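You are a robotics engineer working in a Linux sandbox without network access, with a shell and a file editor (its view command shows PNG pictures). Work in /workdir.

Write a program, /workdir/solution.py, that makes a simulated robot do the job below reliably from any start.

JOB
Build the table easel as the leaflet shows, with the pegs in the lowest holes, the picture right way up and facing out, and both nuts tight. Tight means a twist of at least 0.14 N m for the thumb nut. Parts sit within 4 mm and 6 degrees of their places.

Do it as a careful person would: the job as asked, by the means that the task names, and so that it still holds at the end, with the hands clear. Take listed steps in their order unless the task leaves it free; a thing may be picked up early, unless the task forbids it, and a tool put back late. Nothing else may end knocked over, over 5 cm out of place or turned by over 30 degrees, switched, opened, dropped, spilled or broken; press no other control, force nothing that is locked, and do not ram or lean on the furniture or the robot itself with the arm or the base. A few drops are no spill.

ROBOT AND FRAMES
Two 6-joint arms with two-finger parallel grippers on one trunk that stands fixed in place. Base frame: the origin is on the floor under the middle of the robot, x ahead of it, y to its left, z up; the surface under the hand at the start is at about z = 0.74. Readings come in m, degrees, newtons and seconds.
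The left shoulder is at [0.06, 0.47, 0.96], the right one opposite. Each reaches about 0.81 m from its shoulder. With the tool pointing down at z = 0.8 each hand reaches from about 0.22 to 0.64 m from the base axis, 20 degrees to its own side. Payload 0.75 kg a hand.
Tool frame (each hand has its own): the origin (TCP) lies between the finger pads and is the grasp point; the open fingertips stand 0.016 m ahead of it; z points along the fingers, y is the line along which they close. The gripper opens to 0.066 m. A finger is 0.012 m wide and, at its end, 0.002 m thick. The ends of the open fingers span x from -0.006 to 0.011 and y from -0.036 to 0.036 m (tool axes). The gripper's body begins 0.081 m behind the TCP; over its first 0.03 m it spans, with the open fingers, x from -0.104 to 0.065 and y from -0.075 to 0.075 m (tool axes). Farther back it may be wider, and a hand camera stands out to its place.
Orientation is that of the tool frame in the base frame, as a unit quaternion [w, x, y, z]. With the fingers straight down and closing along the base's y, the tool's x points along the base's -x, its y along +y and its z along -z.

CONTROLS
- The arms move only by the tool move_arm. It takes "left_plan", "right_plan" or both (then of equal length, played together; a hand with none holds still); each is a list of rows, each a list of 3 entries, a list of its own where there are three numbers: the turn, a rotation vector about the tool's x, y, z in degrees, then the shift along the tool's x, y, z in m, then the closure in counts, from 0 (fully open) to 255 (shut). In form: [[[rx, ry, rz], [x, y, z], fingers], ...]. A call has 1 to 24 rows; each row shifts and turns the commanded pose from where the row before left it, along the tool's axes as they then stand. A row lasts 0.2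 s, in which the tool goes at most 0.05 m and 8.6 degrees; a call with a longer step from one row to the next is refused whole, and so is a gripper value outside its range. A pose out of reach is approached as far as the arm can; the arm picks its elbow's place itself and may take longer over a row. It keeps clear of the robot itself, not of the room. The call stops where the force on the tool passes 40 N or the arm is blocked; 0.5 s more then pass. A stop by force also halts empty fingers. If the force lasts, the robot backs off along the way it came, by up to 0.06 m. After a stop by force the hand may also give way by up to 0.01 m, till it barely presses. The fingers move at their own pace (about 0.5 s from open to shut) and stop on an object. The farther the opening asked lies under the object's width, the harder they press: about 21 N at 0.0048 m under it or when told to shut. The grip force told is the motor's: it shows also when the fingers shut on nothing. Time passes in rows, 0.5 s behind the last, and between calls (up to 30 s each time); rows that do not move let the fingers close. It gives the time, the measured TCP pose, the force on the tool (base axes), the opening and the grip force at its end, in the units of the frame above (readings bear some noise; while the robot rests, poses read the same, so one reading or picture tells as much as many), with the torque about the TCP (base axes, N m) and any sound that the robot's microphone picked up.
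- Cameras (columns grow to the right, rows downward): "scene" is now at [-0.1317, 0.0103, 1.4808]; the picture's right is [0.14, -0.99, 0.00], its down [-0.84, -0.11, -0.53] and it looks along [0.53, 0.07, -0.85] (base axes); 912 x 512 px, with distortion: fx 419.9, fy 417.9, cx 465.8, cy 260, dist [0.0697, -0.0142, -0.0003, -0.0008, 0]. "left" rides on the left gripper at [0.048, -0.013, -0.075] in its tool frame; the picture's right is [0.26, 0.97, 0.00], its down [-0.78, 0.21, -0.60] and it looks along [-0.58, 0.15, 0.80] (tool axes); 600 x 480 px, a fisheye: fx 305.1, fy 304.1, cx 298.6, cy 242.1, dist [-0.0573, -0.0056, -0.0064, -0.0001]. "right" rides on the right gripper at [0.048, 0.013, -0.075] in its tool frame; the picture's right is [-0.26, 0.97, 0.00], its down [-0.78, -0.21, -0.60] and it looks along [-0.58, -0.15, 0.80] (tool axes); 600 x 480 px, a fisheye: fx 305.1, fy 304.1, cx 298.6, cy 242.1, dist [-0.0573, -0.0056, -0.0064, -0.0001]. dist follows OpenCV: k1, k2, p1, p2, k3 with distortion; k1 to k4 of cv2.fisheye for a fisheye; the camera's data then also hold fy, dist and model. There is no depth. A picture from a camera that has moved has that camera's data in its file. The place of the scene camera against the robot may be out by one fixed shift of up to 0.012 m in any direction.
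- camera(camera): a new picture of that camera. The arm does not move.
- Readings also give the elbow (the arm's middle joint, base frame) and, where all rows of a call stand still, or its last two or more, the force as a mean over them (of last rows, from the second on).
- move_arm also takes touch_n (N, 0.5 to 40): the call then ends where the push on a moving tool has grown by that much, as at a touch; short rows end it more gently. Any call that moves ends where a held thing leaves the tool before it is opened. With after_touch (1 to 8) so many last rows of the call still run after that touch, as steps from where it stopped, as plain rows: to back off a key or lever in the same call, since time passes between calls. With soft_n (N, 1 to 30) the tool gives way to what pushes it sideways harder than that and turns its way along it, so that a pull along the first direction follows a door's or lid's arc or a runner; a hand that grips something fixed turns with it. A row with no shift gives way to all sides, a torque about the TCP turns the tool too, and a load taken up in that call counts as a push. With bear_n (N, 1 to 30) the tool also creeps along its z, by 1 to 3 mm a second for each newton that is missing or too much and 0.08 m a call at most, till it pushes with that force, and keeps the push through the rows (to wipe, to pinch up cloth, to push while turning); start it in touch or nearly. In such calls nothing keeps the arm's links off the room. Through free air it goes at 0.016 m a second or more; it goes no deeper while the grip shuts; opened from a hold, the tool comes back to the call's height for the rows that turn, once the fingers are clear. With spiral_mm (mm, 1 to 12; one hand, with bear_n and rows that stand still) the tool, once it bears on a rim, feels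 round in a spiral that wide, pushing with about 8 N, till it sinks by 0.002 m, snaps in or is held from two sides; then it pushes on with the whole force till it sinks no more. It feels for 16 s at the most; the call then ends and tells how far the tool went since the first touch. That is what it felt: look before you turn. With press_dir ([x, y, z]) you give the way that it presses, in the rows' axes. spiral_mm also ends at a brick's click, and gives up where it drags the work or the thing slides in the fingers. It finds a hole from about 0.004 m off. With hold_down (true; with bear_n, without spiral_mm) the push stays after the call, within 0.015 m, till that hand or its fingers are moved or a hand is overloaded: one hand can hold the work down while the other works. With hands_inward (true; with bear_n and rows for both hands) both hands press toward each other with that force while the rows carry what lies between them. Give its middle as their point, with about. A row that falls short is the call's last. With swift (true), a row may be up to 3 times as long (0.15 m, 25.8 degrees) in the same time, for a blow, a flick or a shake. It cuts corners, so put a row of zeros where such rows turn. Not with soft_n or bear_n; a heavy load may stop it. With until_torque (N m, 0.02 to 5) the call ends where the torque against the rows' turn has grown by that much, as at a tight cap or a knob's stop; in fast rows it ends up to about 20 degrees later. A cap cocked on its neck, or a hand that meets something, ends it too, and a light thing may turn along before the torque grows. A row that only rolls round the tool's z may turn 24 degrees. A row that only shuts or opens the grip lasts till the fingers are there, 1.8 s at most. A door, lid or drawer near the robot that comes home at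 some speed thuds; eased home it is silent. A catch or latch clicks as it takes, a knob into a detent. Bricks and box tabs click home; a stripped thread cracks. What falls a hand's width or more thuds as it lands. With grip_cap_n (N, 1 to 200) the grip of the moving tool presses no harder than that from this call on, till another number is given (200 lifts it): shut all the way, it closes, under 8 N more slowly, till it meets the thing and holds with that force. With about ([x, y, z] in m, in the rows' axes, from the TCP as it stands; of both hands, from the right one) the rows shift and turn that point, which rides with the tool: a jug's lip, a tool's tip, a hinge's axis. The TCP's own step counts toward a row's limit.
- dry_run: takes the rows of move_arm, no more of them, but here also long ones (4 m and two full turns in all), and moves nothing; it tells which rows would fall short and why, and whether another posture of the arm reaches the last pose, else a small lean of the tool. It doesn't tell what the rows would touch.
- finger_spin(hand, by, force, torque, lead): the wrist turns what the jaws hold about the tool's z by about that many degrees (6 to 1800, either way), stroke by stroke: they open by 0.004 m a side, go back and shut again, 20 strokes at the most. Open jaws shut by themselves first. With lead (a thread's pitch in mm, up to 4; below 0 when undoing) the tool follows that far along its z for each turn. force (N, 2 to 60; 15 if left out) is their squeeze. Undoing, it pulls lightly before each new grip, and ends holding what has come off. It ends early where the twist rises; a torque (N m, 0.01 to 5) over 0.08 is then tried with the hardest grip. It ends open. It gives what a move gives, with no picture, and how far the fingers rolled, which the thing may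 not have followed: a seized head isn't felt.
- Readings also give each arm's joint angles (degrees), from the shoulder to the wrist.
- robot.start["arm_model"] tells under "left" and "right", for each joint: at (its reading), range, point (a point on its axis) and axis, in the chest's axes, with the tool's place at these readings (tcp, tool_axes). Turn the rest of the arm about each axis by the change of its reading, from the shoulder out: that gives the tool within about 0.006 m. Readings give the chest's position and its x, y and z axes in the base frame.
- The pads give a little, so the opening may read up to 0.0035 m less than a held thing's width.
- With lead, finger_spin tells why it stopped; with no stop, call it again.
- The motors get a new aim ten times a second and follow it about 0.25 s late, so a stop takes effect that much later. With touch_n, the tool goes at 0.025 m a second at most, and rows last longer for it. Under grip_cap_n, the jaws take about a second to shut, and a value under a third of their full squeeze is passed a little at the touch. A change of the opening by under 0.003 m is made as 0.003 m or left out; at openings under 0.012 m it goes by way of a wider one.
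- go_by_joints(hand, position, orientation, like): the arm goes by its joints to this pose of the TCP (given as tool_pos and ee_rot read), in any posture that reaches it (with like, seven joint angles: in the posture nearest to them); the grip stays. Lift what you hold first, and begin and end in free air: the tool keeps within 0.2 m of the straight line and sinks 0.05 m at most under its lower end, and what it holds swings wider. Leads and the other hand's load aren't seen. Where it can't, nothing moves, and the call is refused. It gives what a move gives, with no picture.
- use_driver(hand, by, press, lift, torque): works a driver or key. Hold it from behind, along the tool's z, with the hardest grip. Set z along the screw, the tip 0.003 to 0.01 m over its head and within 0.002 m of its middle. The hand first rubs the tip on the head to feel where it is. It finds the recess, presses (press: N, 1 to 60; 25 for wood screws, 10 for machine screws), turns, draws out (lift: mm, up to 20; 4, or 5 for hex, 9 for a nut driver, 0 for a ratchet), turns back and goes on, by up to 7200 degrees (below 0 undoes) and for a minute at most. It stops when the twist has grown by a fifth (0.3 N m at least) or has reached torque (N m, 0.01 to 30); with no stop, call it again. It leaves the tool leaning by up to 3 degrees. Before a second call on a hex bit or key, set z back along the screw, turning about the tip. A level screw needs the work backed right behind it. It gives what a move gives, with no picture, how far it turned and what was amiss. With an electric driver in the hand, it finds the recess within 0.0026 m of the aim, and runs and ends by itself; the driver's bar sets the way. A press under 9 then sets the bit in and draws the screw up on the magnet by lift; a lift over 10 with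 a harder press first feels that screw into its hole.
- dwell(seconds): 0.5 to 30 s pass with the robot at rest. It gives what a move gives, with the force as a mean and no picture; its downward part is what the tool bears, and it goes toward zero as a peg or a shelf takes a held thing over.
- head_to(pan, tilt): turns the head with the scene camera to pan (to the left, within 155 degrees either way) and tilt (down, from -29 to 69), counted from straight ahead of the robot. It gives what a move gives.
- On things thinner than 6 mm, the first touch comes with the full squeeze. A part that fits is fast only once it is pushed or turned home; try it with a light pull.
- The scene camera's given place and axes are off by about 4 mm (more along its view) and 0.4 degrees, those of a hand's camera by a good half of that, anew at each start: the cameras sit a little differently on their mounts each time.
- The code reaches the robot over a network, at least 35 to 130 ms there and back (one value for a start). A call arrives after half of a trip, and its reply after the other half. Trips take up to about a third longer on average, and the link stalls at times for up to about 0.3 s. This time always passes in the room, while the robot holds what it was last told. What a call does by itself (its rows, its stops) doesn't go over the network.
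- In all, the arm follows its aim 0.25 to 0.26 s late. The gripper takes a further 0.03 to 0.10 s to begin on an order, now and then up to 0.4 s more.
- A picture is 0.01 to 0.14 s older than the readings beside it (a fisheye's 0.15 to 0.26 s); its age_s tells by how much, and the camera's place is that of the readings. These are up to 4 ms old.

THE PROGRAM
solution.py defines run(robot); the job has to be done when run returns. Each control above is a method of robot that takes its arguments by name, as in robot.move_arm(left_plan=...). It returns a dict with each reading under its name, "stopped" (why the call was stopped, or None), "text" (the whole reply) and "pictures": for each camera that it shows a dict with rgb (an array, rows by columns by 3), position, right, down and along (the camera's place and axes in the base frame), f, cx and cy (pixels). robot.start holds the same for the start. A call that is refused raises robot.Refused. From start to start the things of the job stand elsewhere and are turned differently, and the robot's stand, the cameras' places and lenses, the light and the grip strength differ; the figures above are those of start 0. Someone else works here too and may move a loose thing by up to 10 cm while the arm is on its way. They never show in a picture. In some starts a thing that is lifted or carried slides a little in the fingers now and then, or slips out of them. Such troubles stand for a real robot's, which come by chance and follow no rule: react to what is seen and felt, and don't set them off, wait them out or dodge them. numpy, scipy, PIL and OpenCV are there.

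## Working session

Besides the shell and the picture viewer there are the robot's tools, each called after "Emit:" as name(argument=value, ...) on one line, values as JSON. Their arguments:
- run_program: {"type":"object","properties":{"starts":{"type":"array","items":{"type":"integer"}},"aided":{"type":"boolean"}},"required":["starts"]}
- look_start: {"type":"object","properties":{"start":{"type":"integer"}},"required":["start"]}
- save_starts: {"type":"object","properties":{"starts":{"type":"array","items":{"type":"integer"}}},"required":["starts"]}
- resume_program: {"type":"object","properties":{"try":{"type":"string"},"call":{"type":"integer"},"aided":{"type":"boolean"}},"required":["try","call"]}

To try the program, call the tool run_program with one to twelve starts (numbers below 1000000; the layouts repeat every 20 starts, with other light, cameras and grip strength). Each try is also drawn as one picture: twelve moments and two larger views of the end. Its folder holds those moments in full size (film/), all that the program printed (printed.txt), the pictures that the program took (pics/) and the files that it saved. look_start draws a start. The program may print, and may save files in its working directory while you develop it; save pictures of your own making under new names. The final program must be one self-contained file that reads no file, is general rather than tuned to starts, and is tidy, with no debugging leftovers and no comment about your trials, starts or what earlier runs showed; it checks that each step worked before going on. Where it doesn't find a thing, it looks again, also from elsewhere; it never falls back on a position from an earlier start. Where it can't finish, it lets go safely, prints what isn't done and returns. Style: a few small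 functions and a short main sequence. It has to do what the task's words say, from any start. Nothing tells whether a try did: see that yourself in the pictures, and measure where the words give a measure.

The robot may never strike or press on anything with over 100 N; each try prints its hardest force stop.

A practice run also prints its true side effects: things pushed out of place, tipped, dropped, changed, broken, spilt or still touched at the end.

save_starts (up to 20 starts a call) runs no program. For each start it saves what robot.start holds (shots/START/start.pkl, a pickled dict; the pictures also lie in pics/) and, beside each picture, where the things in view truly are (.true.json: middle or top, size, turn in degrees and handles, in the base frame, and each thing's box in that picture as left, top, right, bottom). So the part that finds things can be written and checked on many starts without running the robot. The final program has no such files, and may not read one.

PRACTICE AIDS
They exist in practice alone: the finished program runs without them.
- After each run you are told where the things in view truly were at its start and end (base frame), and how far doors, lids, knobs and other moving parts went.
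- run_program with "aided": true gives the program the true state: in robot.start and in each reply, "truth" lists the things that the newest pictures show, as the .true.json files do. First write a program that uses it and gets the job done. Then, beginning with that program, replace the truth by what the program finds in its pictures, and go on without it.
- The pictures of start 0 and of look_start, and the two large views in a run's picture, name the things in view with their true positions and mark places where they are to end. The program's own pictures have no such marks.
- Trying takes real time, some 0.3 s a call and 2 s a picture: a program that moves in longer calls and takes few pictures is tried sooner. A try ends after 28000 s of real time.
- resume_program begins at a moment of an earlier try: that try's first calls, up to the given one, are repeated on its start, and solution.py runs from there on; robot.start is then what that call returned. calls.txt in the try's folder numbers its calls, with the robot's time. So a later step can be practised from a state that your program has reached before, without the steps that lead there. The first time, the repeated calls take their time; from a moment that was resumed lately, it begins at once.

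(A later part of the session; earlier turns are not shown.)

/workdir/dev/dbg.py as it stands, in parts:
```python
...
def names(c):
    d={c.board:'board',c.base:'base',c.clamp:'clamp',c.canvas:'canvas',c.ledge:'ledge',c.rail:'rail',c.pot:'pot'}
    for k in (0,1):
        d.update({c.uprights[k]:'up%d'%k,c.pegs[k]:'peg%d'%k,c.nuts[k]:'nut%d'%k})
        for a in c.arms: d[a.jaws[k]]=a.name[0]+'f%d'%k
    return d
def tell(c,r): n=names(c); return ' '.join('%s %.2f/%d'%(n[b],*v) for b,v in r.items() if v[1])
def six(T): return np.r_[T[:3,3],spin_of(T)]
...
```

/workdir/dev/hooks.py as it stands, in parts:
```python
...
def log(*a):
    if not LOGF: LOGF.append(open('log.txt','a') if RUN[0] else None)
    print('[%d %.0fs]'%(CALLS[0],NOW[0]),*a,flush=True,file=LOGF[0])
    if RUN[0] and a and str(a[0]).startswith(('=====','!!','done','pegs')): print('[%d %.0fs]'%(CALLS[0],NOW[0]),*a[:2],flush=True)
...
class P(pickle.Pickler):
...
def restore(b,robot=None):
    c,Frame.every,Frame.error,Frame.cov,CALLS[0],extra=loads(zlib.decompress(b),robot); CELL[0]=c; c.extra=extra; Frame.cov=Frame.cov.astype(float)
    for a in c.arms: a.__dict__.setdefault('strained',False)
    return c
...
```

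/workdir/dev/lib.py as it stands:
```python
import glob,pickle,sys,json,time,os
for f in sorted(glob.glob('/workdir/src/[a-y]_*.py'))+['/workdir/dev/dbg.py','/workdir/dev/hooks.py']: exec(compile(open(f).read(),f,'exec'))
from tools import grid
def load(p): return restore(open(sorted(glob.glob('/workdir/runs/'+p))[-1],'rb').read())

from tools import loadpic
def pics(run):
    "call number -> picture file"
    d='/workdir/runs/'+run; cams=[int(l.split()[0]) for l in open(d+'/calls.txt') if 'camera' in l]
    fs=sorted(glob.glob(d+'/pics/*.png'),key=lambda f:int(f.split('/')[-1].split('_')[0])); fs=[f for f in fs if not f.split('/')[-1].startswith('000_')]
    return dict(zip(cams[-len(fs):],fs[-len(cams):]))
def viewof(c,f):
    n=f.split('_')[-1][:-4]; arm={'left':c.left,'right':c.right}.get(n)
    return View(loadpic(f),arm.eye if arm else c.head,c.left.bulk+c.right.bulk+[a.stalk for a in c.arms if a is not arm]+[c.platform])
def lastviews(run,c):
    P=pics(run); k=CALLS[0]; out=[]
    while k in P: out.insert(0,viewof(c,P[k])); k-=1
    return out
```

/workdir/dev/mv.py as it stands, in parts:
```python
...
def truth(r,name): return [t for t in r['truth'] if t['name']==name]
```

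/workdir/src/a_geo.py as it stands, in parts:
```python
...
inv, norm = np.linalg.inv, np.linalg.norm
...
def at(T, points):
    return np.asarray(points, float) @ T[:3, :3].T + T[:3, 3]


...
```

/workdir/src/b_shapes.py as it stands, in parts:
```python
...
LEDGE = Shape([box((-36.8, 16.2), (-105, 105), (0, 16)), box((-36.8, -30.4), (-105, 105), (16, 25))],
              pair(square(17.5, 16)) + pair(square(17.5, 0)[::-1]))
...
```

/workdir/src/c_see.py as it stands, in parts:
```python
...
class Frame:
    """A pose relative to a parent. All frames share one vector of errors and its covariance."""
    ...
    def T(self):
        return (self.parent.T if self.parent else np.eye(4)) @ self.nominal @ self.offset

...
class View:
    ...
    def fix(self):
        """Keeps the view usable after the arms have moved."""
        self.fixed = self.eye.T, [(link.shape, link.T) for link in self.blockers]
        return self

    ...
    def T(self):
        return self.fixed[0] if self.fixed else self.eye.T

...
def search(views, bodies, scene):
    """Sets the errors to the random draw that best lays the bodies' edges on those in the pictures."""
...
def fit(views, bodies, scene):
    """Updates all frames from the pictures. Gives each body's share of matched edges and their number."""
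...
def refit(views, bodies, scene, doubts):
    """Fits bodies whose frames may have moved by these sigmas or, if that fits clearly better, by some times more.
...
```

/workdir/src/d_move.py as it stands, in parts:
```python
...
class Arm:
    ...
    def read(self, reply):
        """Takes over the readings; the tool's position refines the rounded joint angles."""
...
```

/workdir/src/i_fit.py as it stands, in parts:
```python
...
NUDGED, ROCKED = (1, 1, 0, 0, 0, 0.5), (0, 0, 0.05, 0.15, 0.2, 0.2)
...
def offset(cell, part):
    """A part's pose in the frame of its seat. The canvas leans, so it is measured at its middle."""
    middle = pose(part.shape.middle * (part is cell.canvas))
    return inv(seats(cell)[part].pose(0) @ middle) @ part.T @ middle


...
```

View /workdir/v/a.png

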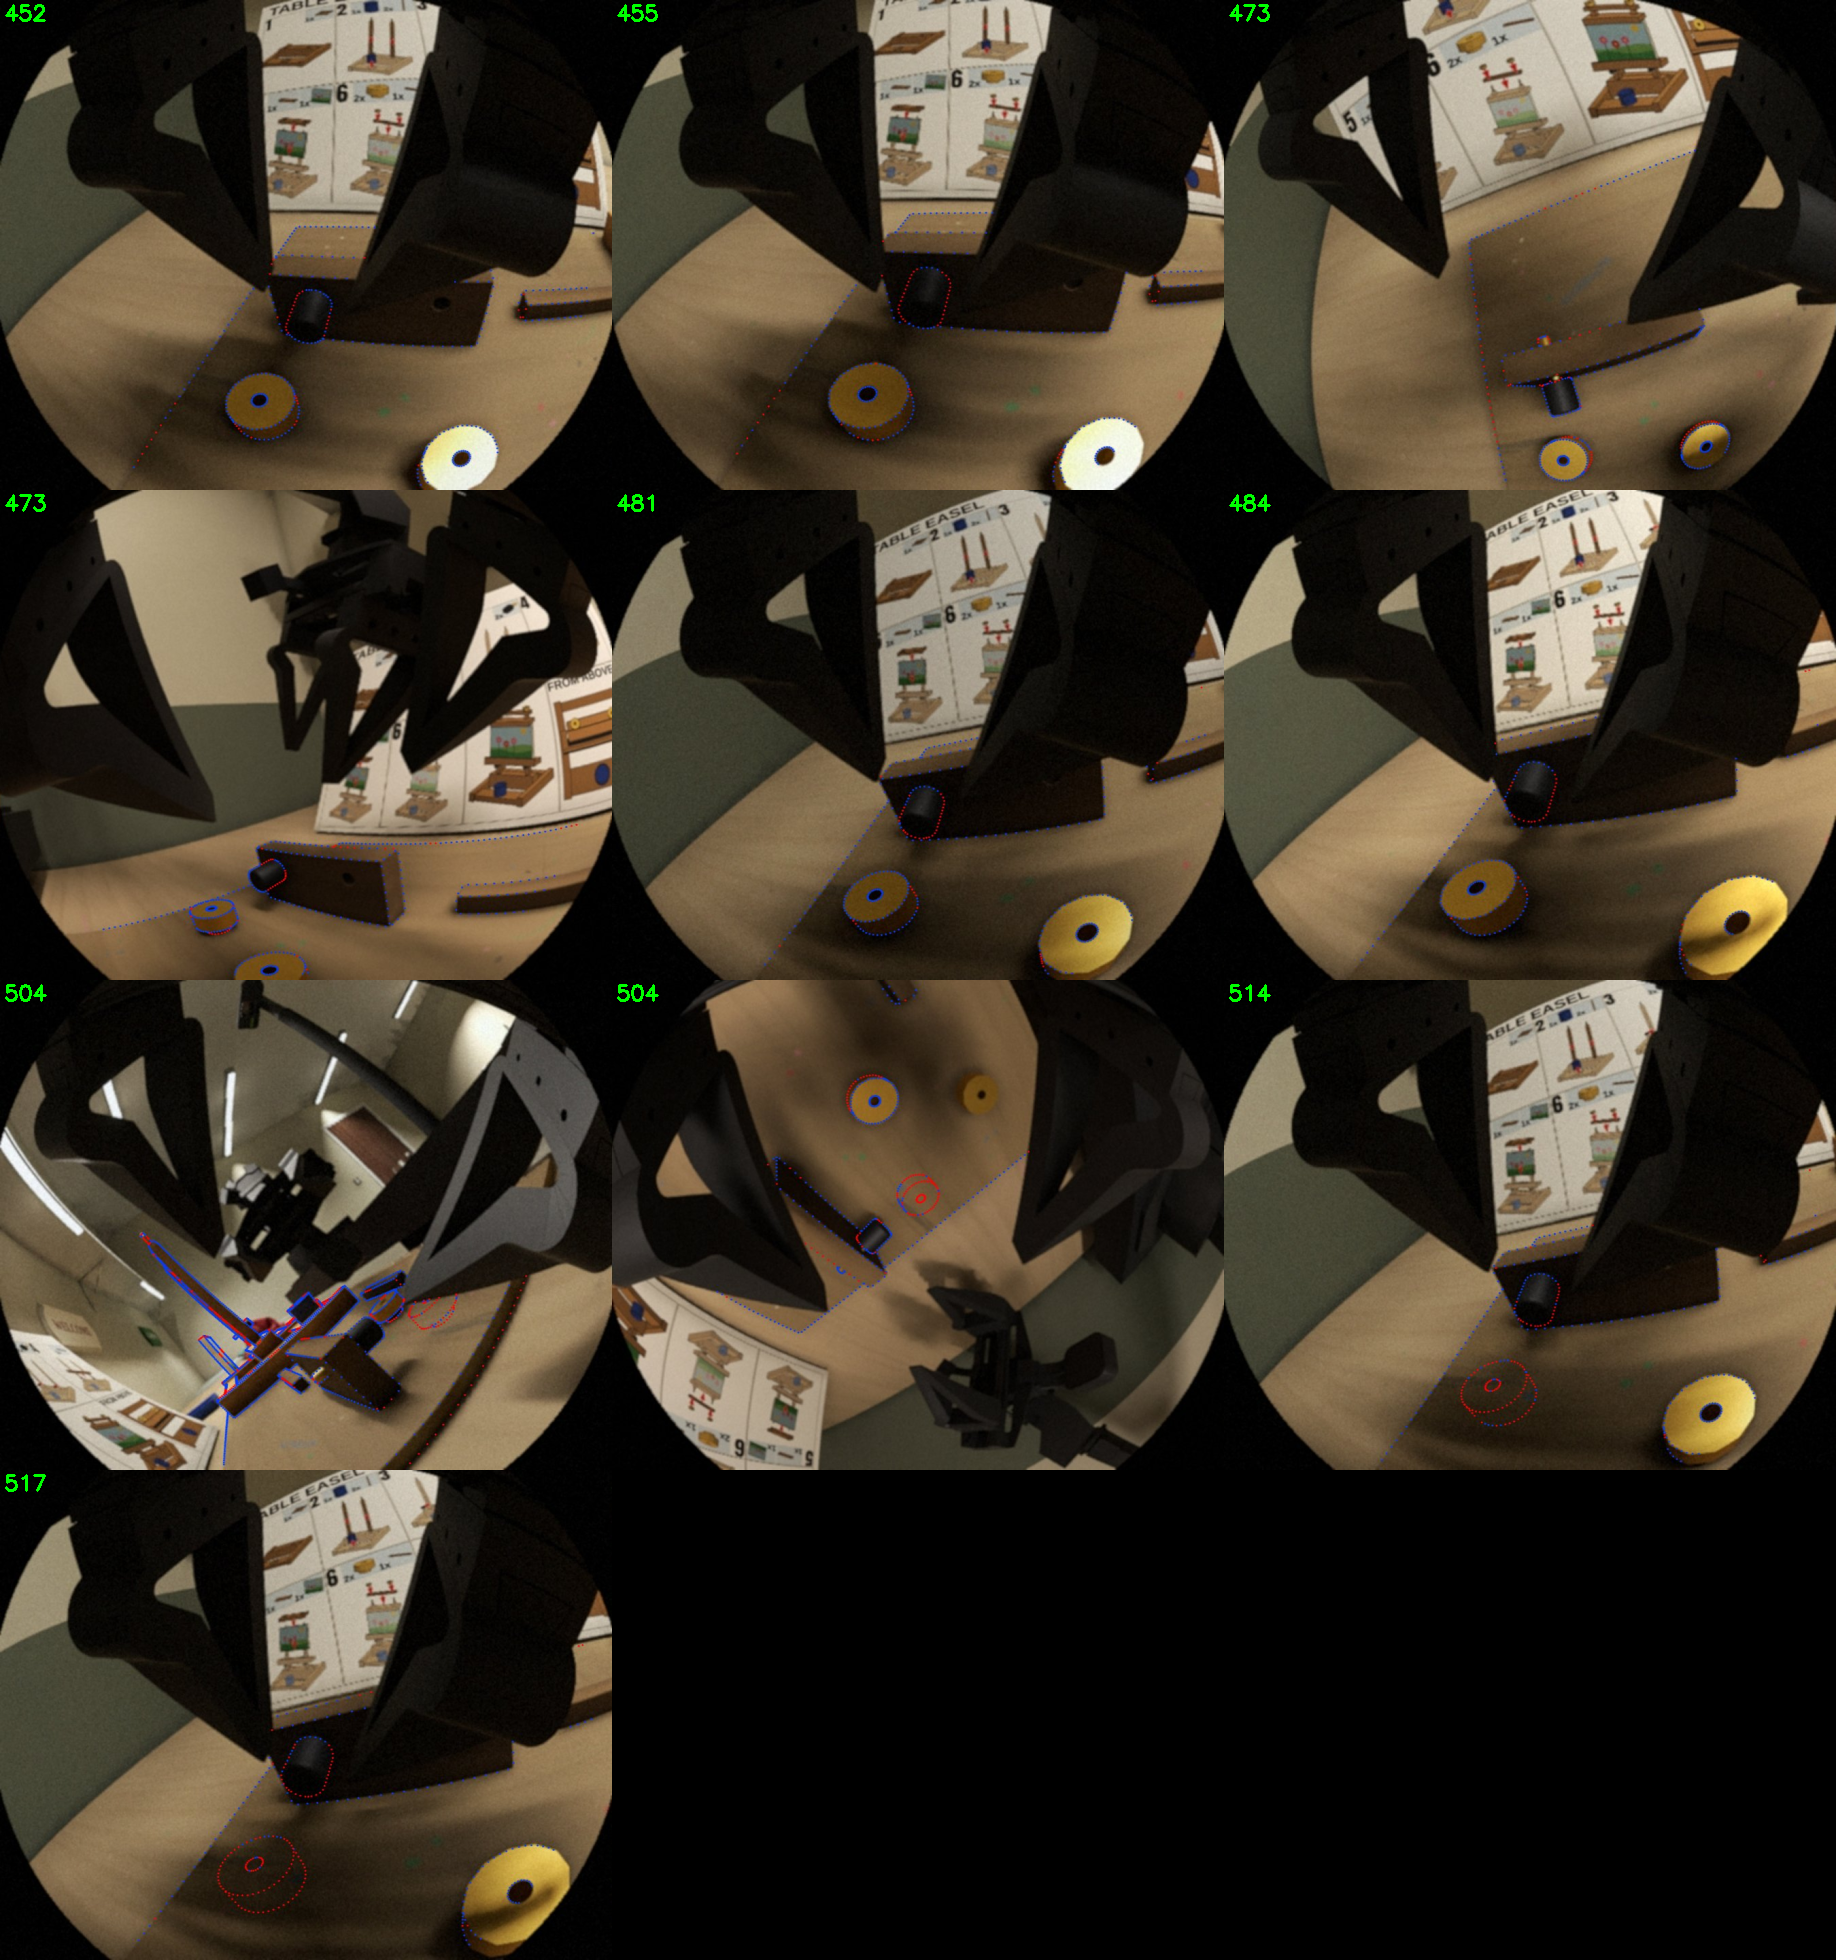

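```bash
cd /workdir; cat > dev/z23.py <<'E'
import re,sys
for run in sys.argv[1:]:
    print(run)
    out='';felt=[];h=None
    for l in open('/workdir/runs/%s/log.txt'%run):
        if 'swing' in l: print(out); out='  '+' '.join(l.split()[3:])+': '
        m=re.search(r'regrip (\d+).* h (\S+)',l)
        if m: h=float(m[2]); felt=[]
        m=re.search(r'felt (\S+) w (\S+) lag (\S+) d (\S+) r (\d)',l)
        if m: felt.append(tuple(map(float,m.groups())))
        m=re.search(r'stroke (\w+) deg (\S+) (\d)',l)
        if m:
            if m[1]=='False': out+='(%.1f %.0f)'%(h,float(m[2]))
            else: f=felt[-1]; out+=' [%.1f %.0f° r%s t%.2f dw%.1f lag%.1f d%.1f]'%(h,float(m[2]),m[3],f[0],f[1]-min(x[1] for x in felt),f[2],f[3]) if m[3]!='0' else ' {%.1f %.0f}'%(h,float(m[2]))
    print(out)
E
python dev/z23.py 031_start{21,22,23,25,27,28,31,35,37} | sed -e 's/\(([^)]*)\)\{3,\}/…/'
```

```text
031_start21

  right 127.5 lean 36: … [1.1 30° r2 t0.48 dw0.0 lag2.3 d3.6] [1.1 30° r1 t0.44 dw0.0 lag1.7 d1.8]
  left 97.5 lean 54: … {0.8 98} {0.7 98} [0.4 90° r1 t0.37 dw0.0 lag1.1 d1.3] [0.2 15° r2 t0.00 dw0.0 lag0.5 d0.2] [0.1 15° r2 t0.00 dw0.0 lag0.6 d0.5]
031_start22

  right 142.5 lean 24: … [1.1 15° r1 t0.24 dw0.0 lag1.5 d2.2] [1.0 15° r1 t0.27 dw0.0 lag1.4 d1.4] [0.9 15° r2 t0.30 dw0.0 lag1.4 d1.4]
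  left 97.5 lean 42: … {1.1 98} {0.7 98} {0.5 98} [0.2 30° r1 t0.38 dw0.4 lag1.6 d0.4] [0.2 75° r2 t0.29 dw1.5 lag1.0 d1.3] [0.1 15° r1 t0.33 dw0.0 lag1.0 d0.7] [0.1 15° r1 t0.30 dw0.0 lag1.1 d0.9] [-0.0 15° r1 t0.28 dw0.0 lag1.1 d0.9]
031_start23

  right 105.0 lean 42: … {0.8 105} [0.7 30° r1 t0.31 dw0.2 lag1.6 d2.2] [0.6 30° r1 t0.42 dw0.0 lag1.8 d1.7] [0.6 30° r1 t0.27 dw0.0 lag1.4 d2.1]
  left 75.0 lean 54: … {1.2 75} {1.1 75} {0.9 75} {0.7 75} {0.4 75} {0.3 75} [0.2 45° r2 t0.00 dw1.8 lag0.5 d1.3] [-0.0 30° r1 t0.21 dw0.0 lag0.7 d0.5]
031_start25

  right 97.5 lean 60: … {1.0 98} {0.8 98} {0.5 98} {0.3 98} [0.0 30° r1 t0.22 dw0.4 lag1.1 d2.2] [-0.0 45° r1 t0.24 dw0.3 lag0.8 d2.2] [-0.2 15° r2 t0.15 dw0.0 lag0.8 d2.9]
  left 60.0 lean 66: … {1.1 60} {1.0 60} {0.8 60} {0.7 60} {0.6 60} {0.3 60} {0.1 60} [0.1 30° r1 t0.43 dw0.3 lag0.8 d2.0] [-0.0 45° r2 t0.00 dw0.8 lag0.5 d3.0]
031_start27

  right 90.0 lean 54: … {1.0 90} {0.8 90} {0.6 90} {0.3 90} [0.1 15° r1 t0.32 dw0.0 lag1.1 d2.1] [0.1 15° r1 t0.34 dw0.0 lag1.5 d1.5] [-0.0 15° r1 t0.23 dw0.0 lag1.1 d2.3]
  left 67.5 lean 66: … {1.0 68} {0.8 68} {0.5 68} {0.4 68} {0.0 68} [-0.0 68° r2 t0.50 dw1.1 lag0.8 d2.5] [-0.1 30° r2 t0.00 dw1.7 lag-0.1 d2.1] [-0.2 30° r2 t0.00 dw1.7 lag-0.3 d0.7]
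031_start28

  right 142.5 lean 42: … [0.9 105° r1 t0.35 dw0.0 lag0.8 d1.0] [0.7 15° r1 t0.36 dw0.0 lag1.6 d2.5] [0.8 15° r1 t0.20 dw0.0 lag1.2 d2.5] [0.7 15° r1 t0.25 dw0.0 lag1.1 d2.0]
  left 127.5 lean 36: … [0.8 45° r1 t0.21 dw0.0 lag1.3 d0.2] [0.6 15° r1 t0.35 dw0.0 lag1.6 d0.3] [0.5 15° r1 t0.30 dw0.0 lag1.8 d0.4]
031_start31

  right 97.5 lean 60: … {0.8 98} {0.6 98} {0.4 98} [0.2 98° r1 t0.51 dw0.3 lag1.2 d1.0] [-0.0 15° r1 t0.38 dw0.0 lag1.2 d2.8] [-0.1 15° r1 t0.26 dw0.0 lag0.9 d2.4] [-0.1 15° r1 t0.22 dw0.0 lag0.9 d1.7]
  left 60.0 lean 66: … {1.2 60} {0.8 60} {0.6 60} {0.5 60} {0.3 60} {0.1 60} {-0.1 60} {0.2 45} [0.2 30° r2 t0.00 dw1.5 lag-0.5 d1.6] [0.0 30° r2 t0.00 dw0.7 lag-0.1 d3.3]
031_start35

  right 127.5 lean 48: … [0.8 15° r1 t0.21 dw0.0 lag1.0 d1.5] [0.5 15° r1 t0.37 dw0.0 lag1.6 d2.4] [0.4 15° r1 t0.32 dw0.0 lag1.1 d1.1]
  left 90.0 lean 60: … {1.1 90} {0.8 90} {0.6 90} [0.4 60° r2 t0.00 dw1.6 lag0.6 d3.1] [0.2 15° r2 t0.00 dw0.0 lag0.3 d0.6]
031_start37

  right 120.0 lean 36: … [0.9 30° r1 t0.30 dw0.0 lag1.7 d2.9] [1.0 30° r1 t0.29 dw0.0 lag1.5 d1.6] [0.9 30° r1 t0.22 dw0.0 lag1.3 d1.9]
  left 97.5 lean 54: … {1.0 98} {0.8 98} {0.6 98} [0.4 90° r1 t0.33 dw0.3 lag1.2 d1.3] [0.2 15° r2 t0.12 dw0.0 lag0.7 d0.2] [0.1 15° r2 t0.00 dw0.0 lag0.5 d1.2]
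```

```bash
cd /workdir/dev; export OMP_NUM_THREADS=1; cat > z33.py <<'E'
exec(open("lib.py").read())
run='031_start33'; P=pics(run)
for f in sorted(glob.glob('/workdir/runs/%s/pre_07[2-6]*.pkl'%run)):
    c=restore(open(f,'rb').read()); k=CALLS[0]; arms,groups=c.extra
    views=[viewof(c,P[k+1+j]) for j in range(len(arms))]
    def st(): return 'ledge %s %s clasp %s base %s'%(at(c.ledge.T,LEDGE.middle).round(),c.ledge.T[:3,1],Frame.error[c.left.clasp.slot],six(inv(c.board.T)@c.base.T)[[0,1,5]])
    print(k,'before',st())
    sh=[refit(views,b,c.scene,d) for b,d in groups]
    fit(views,[b for b in c.scene if not any(b in g for g,_ in groups)],c.scene)
    print(k,'after ',st(),np.round(sh,2))
    if len(groups)>1:
        s=refit([v.fix() for v in views],[c.base]+c.easel,c.scene,[(c.base,np.multiply(NUDGED,2))])
        print(k,'again ',st(),round(s,2),tell(c,fit(views,c.uprights,c.scene)))
E
python z33.py
cat > z34.py <<'E'
import re,glob,numpy as np
S=[]
for f in glob.glob('/workdir/runs/031_*/log.txt'):
    for l in open(f):
        m=re.findall(r' up[01] (\d\.\d\d)',l)
        if ' look ' in l and 'base' in l and m: S.append(min([float(x) for x in m if x!='0.60'] or [1]))
S=np.array(S); print(len(S),[(t,(S<t).sum()) for t in (.5,.55,.6,.65,.7,.75)])
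E
python z34.py
```

```text
723 before ledge [404.   9. 913.] [-0.69  0.61  0.39] clasp [ 0.49  0.1   0.99 -0.51 -3.78  0.54] base [40.22 -2.21  0.16]
723 after  ledge [404.   9. 913.] [-0.69  0.61  0.39] clasp [ 0.49  0.1   0.98 -0.51 -3.77  0.55] base [40.24 -2.2   0.18] [0.81]
732 before ledge [403.   9. 913.] [-0.69  0.61  0.39] clasp [ 0.  0.  0. -0. -0.  0.] base [40.24 -2.2   0.18]
732 after  ledge [398.  -4. 919.] [-0.62  0.71  0.32] clasp [-2.55  0.14  1.82 -1.07 -7.85  0.09] base [40.24 -2.21  0.17] [0.71]
746 before ledge [ 573.  -58. 1071.] [-0.01  1.   -0.05] clasp [-2.63  0.13  1.9  -1.05 -8.15  0.1 ] base [40.24 -2.2   0.17]
746 after  ledge [ 566.  -55. 1048.] [0.06 0.98 0.17] clasp [0.18 0.28 0.49 1.49 4.47 0.22] base [42.76 -4.21 -0.14] [0.6  0.6  0.64 0.81 0.69]
746 again  ledge [ 566.  -56. 1048.] [0.07 0.98 0.17] clasp [-0.02  0.21  0.8   1.55  4.52  0.02] base [46.4  -6.1   3.24] 0.79 up0 0.74/248 up1 0.87/244
754 before ledge [ 577.  -55. 1049.] [ 0.01  1.   -0.01] clasp [0.19 0.29 0.43 1.3  4.66 0.3 ] base [42.71 -4.17 -0.1 ]
754 after  ledge [ 576.  -54. 1038.] [0.03 0.99 0.11] clasp [ 0.55  0.24  0.26  1.55 11.21  0.3 ] base [43.58 -6.69 -1.44] [0.6  0.6  0.57 0.57 0.9 ]
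754 again  ledge [ 576.  -55. 1038.] [0.03 0.99 0.11] clasp [ 0.54  0.24  0.28  1.56 11.2   0.29] base [44.67 -7.79 -0.23] 0.65 up0 0.64/238 up1 0.68/235
764 before ledge [ 577.  -58. 1044.] [ 0.05  1.   -0.02] clasp [ 0.5   0.21  0.35  1.75 11.12 -0.22] base [43.44 -6.67 -1.48]
764 after  ledge [ 577.  -58. 1037.] [0.05 1.   0.06] clasp [ 0.41  0.24  0.12  1.44 15.52 -0.43] base [55.91 -4.97 -0.81] [0.71 0.6  0.39 0.77 0.85]
764 again  ledge [ 577.  -58. 1037.] [0.05 1.   0.06] clasp [ 0.4   0.24  0.14  1.44 15.54 -0.44] base [ 58.09 -11.25   0.92] 0.69 up0 0.96/157 up1 0.58/214
1444 [(0.5, np.int64(7)), (0.55, np.int64(58)), (0.6, np.int64(117)), (0.65, np.int64(178)), (0.7, np.int64(326)), (0.75, np.int64(576))]
```

```bash
cd /workdir; for d in runs/03[01]_*; do awk -v d=$d '/ plan (ledge|clamp|rail|canvas)/{p=$0; sub(/.*plan /,"",p); gsub(/array/,"",p); n=split(p,a,"\\(\x27"); p=a[1] a[n]; f=1; next} f&&/seen/{ s=$0; sub(/.*seen/,"",s); sub(/base.*/,"",s); print substr(d,6), substr(p,1,48), s; f=0}' $d/log.txt; done | sort -k2,2 -s | awk '{print}' | grep -E " (ledge|clamp) " | cut -c1-130
```

```text
030_start10 clamp 20.13130846130923 [right', ([ -8., -28.,    70.6 [-2.54 -1.9 ] [-1.2  -0.18 -0.43] 
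030_start12 clamp 27.652545790003217 [left', ([-8., 72.,  6.  80.1 [2.46 3.48] [ 0.71 -0.4  -0.19] 
030_start16 clamp 30.443473833724862 [right', ([ -8., -27.,   68.3 [5.67 1.36] [ 1.38  1.92 -0.53] 
030_start18 clamp 23.993219574605746 [right', ([ -8., -43.,   78.0 [-14.11  -1.8 ] [-0.86  0.07 -0.41] 
030_start19 clamp 13.826616836263499 [right', ([ -8., -13.,   84.8 [-1.12  0.15] [ 0.46 -0.37  0.01] 
030_start9 clamp 28.46327284115261 [right', ([ -8., -27.,    79.9 [-0.33  1.27] [-0.58  0.11  0.39] 
031_start21 clamp 13.1 [right', ([ -8., -28.,   5.]), ([ 0.   82.0 [-0.2  1.1] [ 0.1  -0.2   0.17] 
031_start22 clamp 13.3 [right', ([ -8., -28.,   5.]), ([ 0.   83.7 [ 0.34 -0.96] [-0.24 -0.71 -0.06] 
031_start23 clamp 14.9 [right', ([ -8., -13.,   5.]), ([ 0.   81.6 [0.2  0.85] [ 0.06 -0.02 -0.04] 
031_start25 clamp 28.1 [left', ([-8., 72.,  6.]), ([ 0. , -1  78.6 [1.9  3.85] [ 4.88 -1.08 -0.36] 
031_start27 clamp 26.1 [right', ([ -8., -27.,   5.]), ([ 0.   82.5 [ 0.39 -3.01] [ 1.18  0.35 -0.75] 
031_start28 clamp 14.6 [right', ([ -8., -13.,   5.]), ([ 0.   83.7 [ 2.28 -3.  ] [ 0.4  -0.48 -0.24] 
031_start31 clamp 27.5 [left', ([-8., 72.,  6.]), ([ 0. , -1  84.8 [-2.48  1.25] [ 0.31 -0.69 -0.58] 
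031_start35 clamp 13.8 [right', ([ -8., -28.,   5.]), ([ 0.   75.1 [ 0.92 -2.08] [-0.73  0.19 -0.54] 
031_start37 clamp 21.6 [right', ([ -8., -44.,   4.]), ([ 0.   74.3 [ 0.72 -0.55] [-0.84  0.96  0.05] 
030_start10 ledge 21.863849799695842 [left', ([-10.,  88.,    229.0 [0.2  0.45] [0.52 0.29 0.59] 
030_start12 ledge 28.561424388060324 [left', ([-10.,  87.,    233.3 [4.39 2.98] [ 0.95 -1.35 -0.19] 
030_start16 ledge 33.32729705751298 [left', ([-10.,  87.,     229.1 [2.15 1.62] [1.35 0.2  1.38] 
030_start18 ledge 9.119573457325558 [left', ([-11.,  87.,     227.2 [2.69 0.7 ] [ 0.85 -0.26  0.55] 
030_start19 ledge 29.93628276576271 [left', ([-10.,  27.,     221.9 [-0.95  0.28] [ 0.55 -0.74  0.03] 
030_start9 ledge 29.71223703276236 [left', ([-10.,  87.,     223.7 [0.1  1.41] [ 3.58 -0.72 -0.07] 
031_start21 ledge 26.6 [left', ([-10.,  27.,   8.]), ([ 0. ,  220.1 [-1.52 -0.92] [ 2.41 -0.57 -0.2 ] 
031_start22 ledge 32.4 [left', ([-10.,  72.,   8.]), ([ 0. ,  219.7 [1.66 0.55] [ 0.67 -1.09  0.6 ] 
031_start23 ledge 23.4 [right', ([-10., -73.,   7.]), ([ 0.   224.4 [0.97 0.46] [-0.72  0.96 -0.01] 
031_start23 ledge 12.6 [right', ([-11., -73.,   6.]), ([ 0.   210.3 [-0.09  0.94] [-4.37  0.86  0.9 ] 
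031_start25 ledge 29.9 [left', ([-10.,  87.,   8.]), ([ 0. ,  221.7 [3.12 0.6 ] [ 1.22 -0.29 -0.3 ] 
031_start27 ledge 29.2 [left', ([-10.,  87.,   8.]), ([ 0. ,  231.7 [-0.86  0.89] [0.94 0.54 0.05] 
031_start28 ledge 31.4 [left', ([-10.,  42.,   8.]), ([ 0. ,  225.3 [-0.84 -0.46] [ 0.45 -0.55 -0.52] 
031_start31 ledge 28.9 [left', ([-10.,  87.,   8.]), ([ 0. ,  215.3 [4.02 1.12] [ 1.54  0.6  -0.02] 
031_start33 ledge 30.4 [left', ([-10.,  87.,   8.]), ([ 0. ,  195.8 [-9.6   2.83] [10.86 -0.15 -1.7 ] 
031_start34 ledge 25.1 [left', ([-10.,  27.,   8.]), ([ 0. ,  221.9 [2.06 1.49] [ 0.97 -0.59 -0.69] 
031_start34 ledge 6.1 [left', ([-11.,  27.,   7.]), ([ 0. ,   224.4 [-3.61  2.22] [-0.18 -0.49 -2.02] 
031_start35 ledge 23.5 [right', ([-10., -73.,   7.]), ([ 0.   218.3 [-1.38 -2.84] [-1.49  0.08  0.4 ] 
031_start37 ledge 27.4 [left', ([-10.,  27.,   8.]), ([ 0. ,  219.0 [-2.16  0.48] [ 0.61 -0.57 -1.12] 
```

```bash
cd /workdir/dev; export OMP_NUM_THREADS=1; cat > z35.py <<'E'
exec(open("lib.py").read())
import re
for run in sys.argv[1:]:
    P=pics(run); ks=[]
    for l in open('/workdir/runs/%s/log.txt'%run):
        m=re.findall(r' up[01] (\d\.\d\d)',l)
        if ' look ' in l and 'base' in l and m and min([float(x) for x in m if x!='0.60'] or [1])<0.66: ks.append(int(l[1:].split()[0])-l.count("'")//2)
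    TR=pickle.load(open('/workdir/runs/%s/truth.pkl'%run,'rb'))
    for k in ks[::max(1,len(ks)//7)]:
        c=restore(open('/workdir/runs/%s/pre_%04d.pkl'%(run,k),'rb').read()); arms,groups=c.extra
        views=[viewof(c,P[k+1+j]) for j in range(len(arms))]
        sh=[refit(views,b,c.scene,d) for b,d in groups]
        fit(views,[b for b in c.scene if not any(b in g for g,_ in groups)],c.scene)
        part=groups[-1][0][0]; b0=c.base.T; o0=offset(c,part); u0=[at(u.T,Z*250) for u in c.uprights]
        s=refit([v.fix() for v in views],[c.base]+c.easel,c.scene,[(c.base,np.multiply(NUDGED,2))])
        print(run,k,names(c)[part],np.round(sh,2),'->%.2f'%s,'dbase',six(inv(b0)@c.base.T)[[0,1,5]],'doff',(offset(c,part)-o0)[:3,3],'tops',np.round([norm(at(u.T,Z*250)-p) for u,p in zip(c.uprights,u0)],1))
E
python z35.py 031_start21 031_start25 031_start35 > /tmp/a.txt & python z35.py 031_start22 031_start27 031_start37 > /tmp/b.txt; wait; cat /tmp/a.txt /tmp/b.txt
```

```text
031_start21 645 clamp [0.88 0.91 0.76 0.65 0.82] ->0.84 dbase [ 0.   -0.03 -0.01] doff [-0.01  0.01 -0.02] tops [0. 0.]
031_start21 763 nut0 [0.95 0.85 0.69 0.5  0.91] ->0.89 dbase [-0.02  0.04 -0.02] doff [ 0.01 -0.03  0.05] tops [0.  0.1]
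031_start21 800 nut0 [0.88 0.92 0.87 0.54 0.9 ] ->0.92 dbase [-0.03  0.01 -0.01] doff [-0.01  0.04 -0.01] tops [0.  0.1]
031_start21 852 nut0 [0.96 0.87 0.8  0.54 0.89] ->0.90 dbase [0.03 0.05 0.  ] doff [-0.02 -0.02 -0.02] tops [0.1 0.1]
031_start21 902 nut0 [0.92 0.91 0.85 0.57 0.89] ->0.92 dbase [-0.02 -0.01  0.  ] doff [-0.    0.07 -0.07] tops [0.  0.2]
031_start21 952 nut0 [0.92 0.87 0.87 0.5  0.9 ] ->0.91 dbase [-0.03 -0.    0.  ] doff [ 0.01  0.01 -0.15] tops [0.1 0.4]
031_start21 1003 nut0 [0.95 0.87 0.82 0.64 0.88] ->0.90 dbase [-0.01  0.03  0.01] doff [ 0.04 -0.1  -0.17] tops [0.2 0.3]
031_start21 1260 nut1 [0.6  0.87 0.73 0.61 0.86] ->0.86 dbase [ 0.04  0.03 -0.02] doff [ 0.02  0.01 -0.03] tops [0.1 0. ]
031_start25 640 canvas [0.85 0.91 0.81 0.5  0.83] ->0.86 dbase [ 0.    0.02 -0.  ] doff [0.01 0.01 0.01] tops [0.  0.1]
031_start25 829 rail [0.6  0.84 0.81 0.63 0.81] ->0.82 dbase [0.23 0.14 0.02] doff [ 0.    0.   -0.01] tops [0. 0.]
031_start25 932 nut0 [0.77 0.86 0.8  0.55 0.9 ] ->0.81 dbase [-0.03  0.    0.01] doff [ 0.02 -0.04  0.04] tops [0.1 0.1]
031_start25 936 nut0 [0.74 0.84 0.8  0.66 0.9 ] ->0.80 dbase [ 0.   -0.03 -0.01] doff [-0.01  0.02 -0.04] tops [0.  0.1]
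031_start25 943 nut0 [0.73 0.83 0.88 0.53 0.9 ] ->0.79 dbase [-0.01  0.01  0.01] doff [0.02 0.07 0.04] tops [0.1 0.1]
031_start25 948 nut0 [0.82 0.83 0.82 0.58 0.95] ->0.83 dbase [ 0.01 -0.01  0.  ] doff [ 0.02 -0.02 -0.04] tops [0.  0.1]
031_start25 988 nut0 [0.83 0.9  0.79 0.58 0.89] ->0.89 dbase [ 0.03 -0.08  0.03] doff [-0.01  0.01 -0.08] tops [0.1 0.2]
031_start25 1025 nut0 [0.89 0.88 0.76 0.58 0.86] ->0.88 dbase [ 0.08 -0.1   0.05] doff [ 0.02  0.01 -0.02] tops [0.  0.7]
031_start25 1071 nut0 [0.83 0.88 0.75 0.58 0.86] ->0.87 dbase [-0.07 -0.01 -0.01] doff [ 0.    0.02 -0.07] tops [0.1 0.3]
031_start25 1086 nut0 [0.86 0.91 0.82 0.62 0.86] ->0.90 dbase [-0.05 -0.08  0.02] doff [ 0.01  0.02 -0.1 ] tops [0.1 0.3]
031_start25 1144 nut0 [0.88 0.92 0.71 0.64 0.9 ] ->0.91 dbase [ 0.04 -0.06  0.05] doff [ 0.02  0.02 -0.03] tops [0.  0.6]
031_start25 1183 nut0 [0.88 0.88 0.72 0.62 0.91] ->0.90 dbase [ 0.01 -0.09  0.02] doff [ 0.02  0.03 -0.11] tops [0.1 0.1]
031_start25 1718 nut1 [0.6  0.87 0.81 0.68 0.88] ->0.86 dbase [ 0.01  0.02 -0.01] doff [ 0.03 -0.   -0.01] tops [0. 0.]
031_start35 370 peg0 [0.82 0.81 0.9  0.65 0.83] ->0.83 dbase [-0.   -0.01 -0.  ] doff [ 0.03  0.02 -0.02] tops [0.1 0.1]
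031_start35 1009 rail [0.68 0.88 0.74 0.64 0.95] ->0.83 dbase [ 0.02  0.01 -0.01] doff [-0.06  0.   -0.11] tops [0. 0.]
031_start35 1094 nut0 [0.95 0.82 0.79 0.53 0.87] ->0.86 dbase [ 0.02  0.03 -0.03] doff [-0.01 -0.02  0.04] tops [0.  0.1]
031_start35 1172 nut0 [0.85 0.9  0.63 0.64 0.91] ->0.89 dbase [ 0.01  0.   -0.  ] doff [ 0.01 -0.05 -0.06] tops [0.1 0.6]
031_start35 1188 nut0 [0.9  0.83 0.72 0.64 0.89] ->0.86 dbase [-0.1   0.06 -0.06] doff [ 0.08 -0.06 -0.05] tops [0.2 0.5]
031_start35 1199 nut0 [0.85 0.81 0.59 0.68 0.92] ->0.85 dbase [ 0.05 -0.07  0.03] doff [-0.   -0.02 -0.11] tops [0.1 0.5]
031_start35 1249 nut0 [0.85 0.81 0.77 0.64 0.92] ->0.85 dbase [-0.02  0.01 -0.  ] doff [-0.03  0.02 -0.03] tops [0.1 0.5]
031_start35 1264 nut0 [0.83 0.82 0.72 0.64 0.9 ] ->0.84 dbase [ 0.03 -0.01  0.03] doff [-0.01 -0.03 -0.07] tops [0.1 0.1]
031_start35 1280 nut0 [0.79 0.82 0.67 0.73 0.92] ->0.86 dbase [-0.1   0.07 -0.06] doff [ 0.05  0.01 -0.05] tops [0.1 0.1]
031_start35 1368 nut0 [0.83 0.84 0.83 0.43 0.89] ->0.84 dbase [ 0.04 -0.04  0.06] doff [ 0.02 -0.03 -0.07] tops [0.1 0.1]
031_start35 1400 peg1 [0.86 0.81 0.5  0.63 0.86] ->0.83 dbase [ 0.01 -0.01 -0.02] doff [ 0.05 -0.19 -0.01] tops [0.1 0.1]
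031_start35 1825 peg1 [0.8  0.85 0.5  0.75 0.86] ->0.81 dbase [ 0.02 -0.01 -0.01] doff [-0.16  0.41  0.11] tops [0.4 1.6]
031_start22 755 canvas [0.86 0.83 0.76 0.66 0.82] ->0.84 dbase [-0.01 -0.01 -0.  ] doff [ 0.03  0.01 -0.04] tops [0.1 0. ]
031_start22 869 rail [0.82 0.78 0.58 0.53 0.91] ->0.79 dbase [ 0.02  0.   -0.01] doff [-0.01 -0.12  0.02] tops [0.2 0.2]
031_start22 1060 nut0 [0.9  0.76 0.75 0.62 0.9 ] ->0.81 dbase [ 0.01 -0.03  0.  ] doff [ 0.02 -0.07 -0.08] tops [0.2 0.4]
031_start22 1134 nut0 [0.88 0.79 0.73 0.63 0.85] ->0.81 dbase [ 0.   -0.01 -0.01] doff [-0.   -0.01 -0.06] tops [0.1 0.2]
031_start22 1228 nut0 [0.88 0.76 0.74 0.62 0.86] ->0.80 dbase [ 0.04  0.06 -0.03] doff [ 0.01 -0.07  0.  ] tops [0.1 0.1]
031_start22 1366 nut1 [0.78 0.84 0.6  0.77 0.93] ->0.83 dbase [-0.04 -0.04 -0.02] doff [ 0.04 -0.15 -0.06] tops [0.1 0.1]
031_start22 1486 nut1 [0.6  0.88 0.6  0.57 0.86] ->0.88 dbase [ 0.01  0.1  -0.02] doff [-0.03  0.04 -0.06] tops [0.1 0.1]
031_start22 1540 nut1 [0.6  0.89 0.6  0.59 0.94] ->0.90 dbase [-0.05 -0.   -0.02] doff [-0.02  0.03 -0.05] tops [0. 0.]
031_start22 1747 nut1 [0.6  0.91 0.6  0.65 0.88] ->0.90 dbase [-0.   -0.03 -0.01] doff [-0.    0.02 -0.01] tops [0.1 0. ]
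031_start27 666 rail [0.93 0.87 0.8  0.6  0.96] ->0.87 dbase [-0.   -0.05 -0.01] doff [-0.02  0.01  0.03] tops [0.  0.1]
031_start27 756 nut0 [0.8  0.84 0.75 0.57 0.9 ] ->0.82 dbase [ 0.02  0.01 -0.02] doff [ 0.05 -0.03 -0.06] tops [0.1 0.2]
031_start27 866 nut0 [0.76 0.81 0.66 0.62 0.89] ->0.82 dbase [ 0.   -0.06  0.01] doff [ 0.01  0.   -0.04] tops [0.1 0.2]
031_start27 926 nut0 [0.76 0.86 0.64 0.71 0.92] ->0.86 dbase [0.03 0.08 0.03] doff [-0.01 -0.01 -0.03] tops [0.  0.6]
031_start27 1031 nut0 [0.78 0.84 0.75 0.69 0.88] ->0.84 dbase [-0.01  0.05 -0.01] doff [-0.01 -0.03 -0.01] tops [0.  2.2]
031_start27 1098 nut0 [0.82 0.84 0.82 0.45 0.78] ->0.83 dbase [-0.04  0.05 -0.02] doff [-0.01  0.   -0.01] tops [0.  0.4]
031_start27 1143 peg0 [0.76 0.89 0.59 0.76 0.74] ->0.81 dbase [-0.02 -0.06  0.01] doff [-0.04  0.06  0.07] tops [0.3 0.2]
031_start27 1798 peg0 [0.74 0.86 0.63 0.6  0.82] ->0.79 dbase [ 0.01  0.08 -0.  ] doff [-0.06  0.03  0.16] tops [0.1 0.3]
031_start37 741 clamp [0.83 0.92 0.55 0.84 0.93] ->0.88 dbase [ 0.02  0.   -0.02] doff [-0.23  0.49 -0.01] tops [1.3 0.4]
031_start37 877 nut0 [0.8  0.83 0.82 0.54 0.9 ] ->0.82 dbase [ 0.01  0.01 -0.01] doff [ 0.13 -0.12 -0.05] tops [0.1 0.1]
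031_start37 933 nut0 [0.78 0.91 0.83 0.54 0.89] ->0.86 dbase [-0.02 -0.02 -0.01] doff [-0.    0.03 -0.04] tops [0.1 0. ]
031_start37 993 nut0 [0.77 0.94 0.81 0.57 0.89] ->0.87 dbase [-0.01  0.02 -0.  ] doff [ 0.01 -0.02 -0.01] tops [0.1 0.2]
031_start37 1063 nut0 [0.77 0.94 0.84 0.5  0.87] ->0.87 dbase [-0.01  0.03  0.  ] doff [ 0.03  0.   -0.03] tops [0.1 0.3]
031_start37 1130 nut0 [0.75 0.93 0.83 0.54 0.87] ->0.85 dbase [-0.02  0.    0.  ] doff [-0.01  0.01 -0.04] tops [0.1 0.1]
031_start37 1215 peg1 [0.77 0.79 0.82 0.71 0.77] ->0.79 dbase [ 0.02 -0.1   0.01] doff [ 0.69 -0.51  0.07] tops [0.2 1.4]
```

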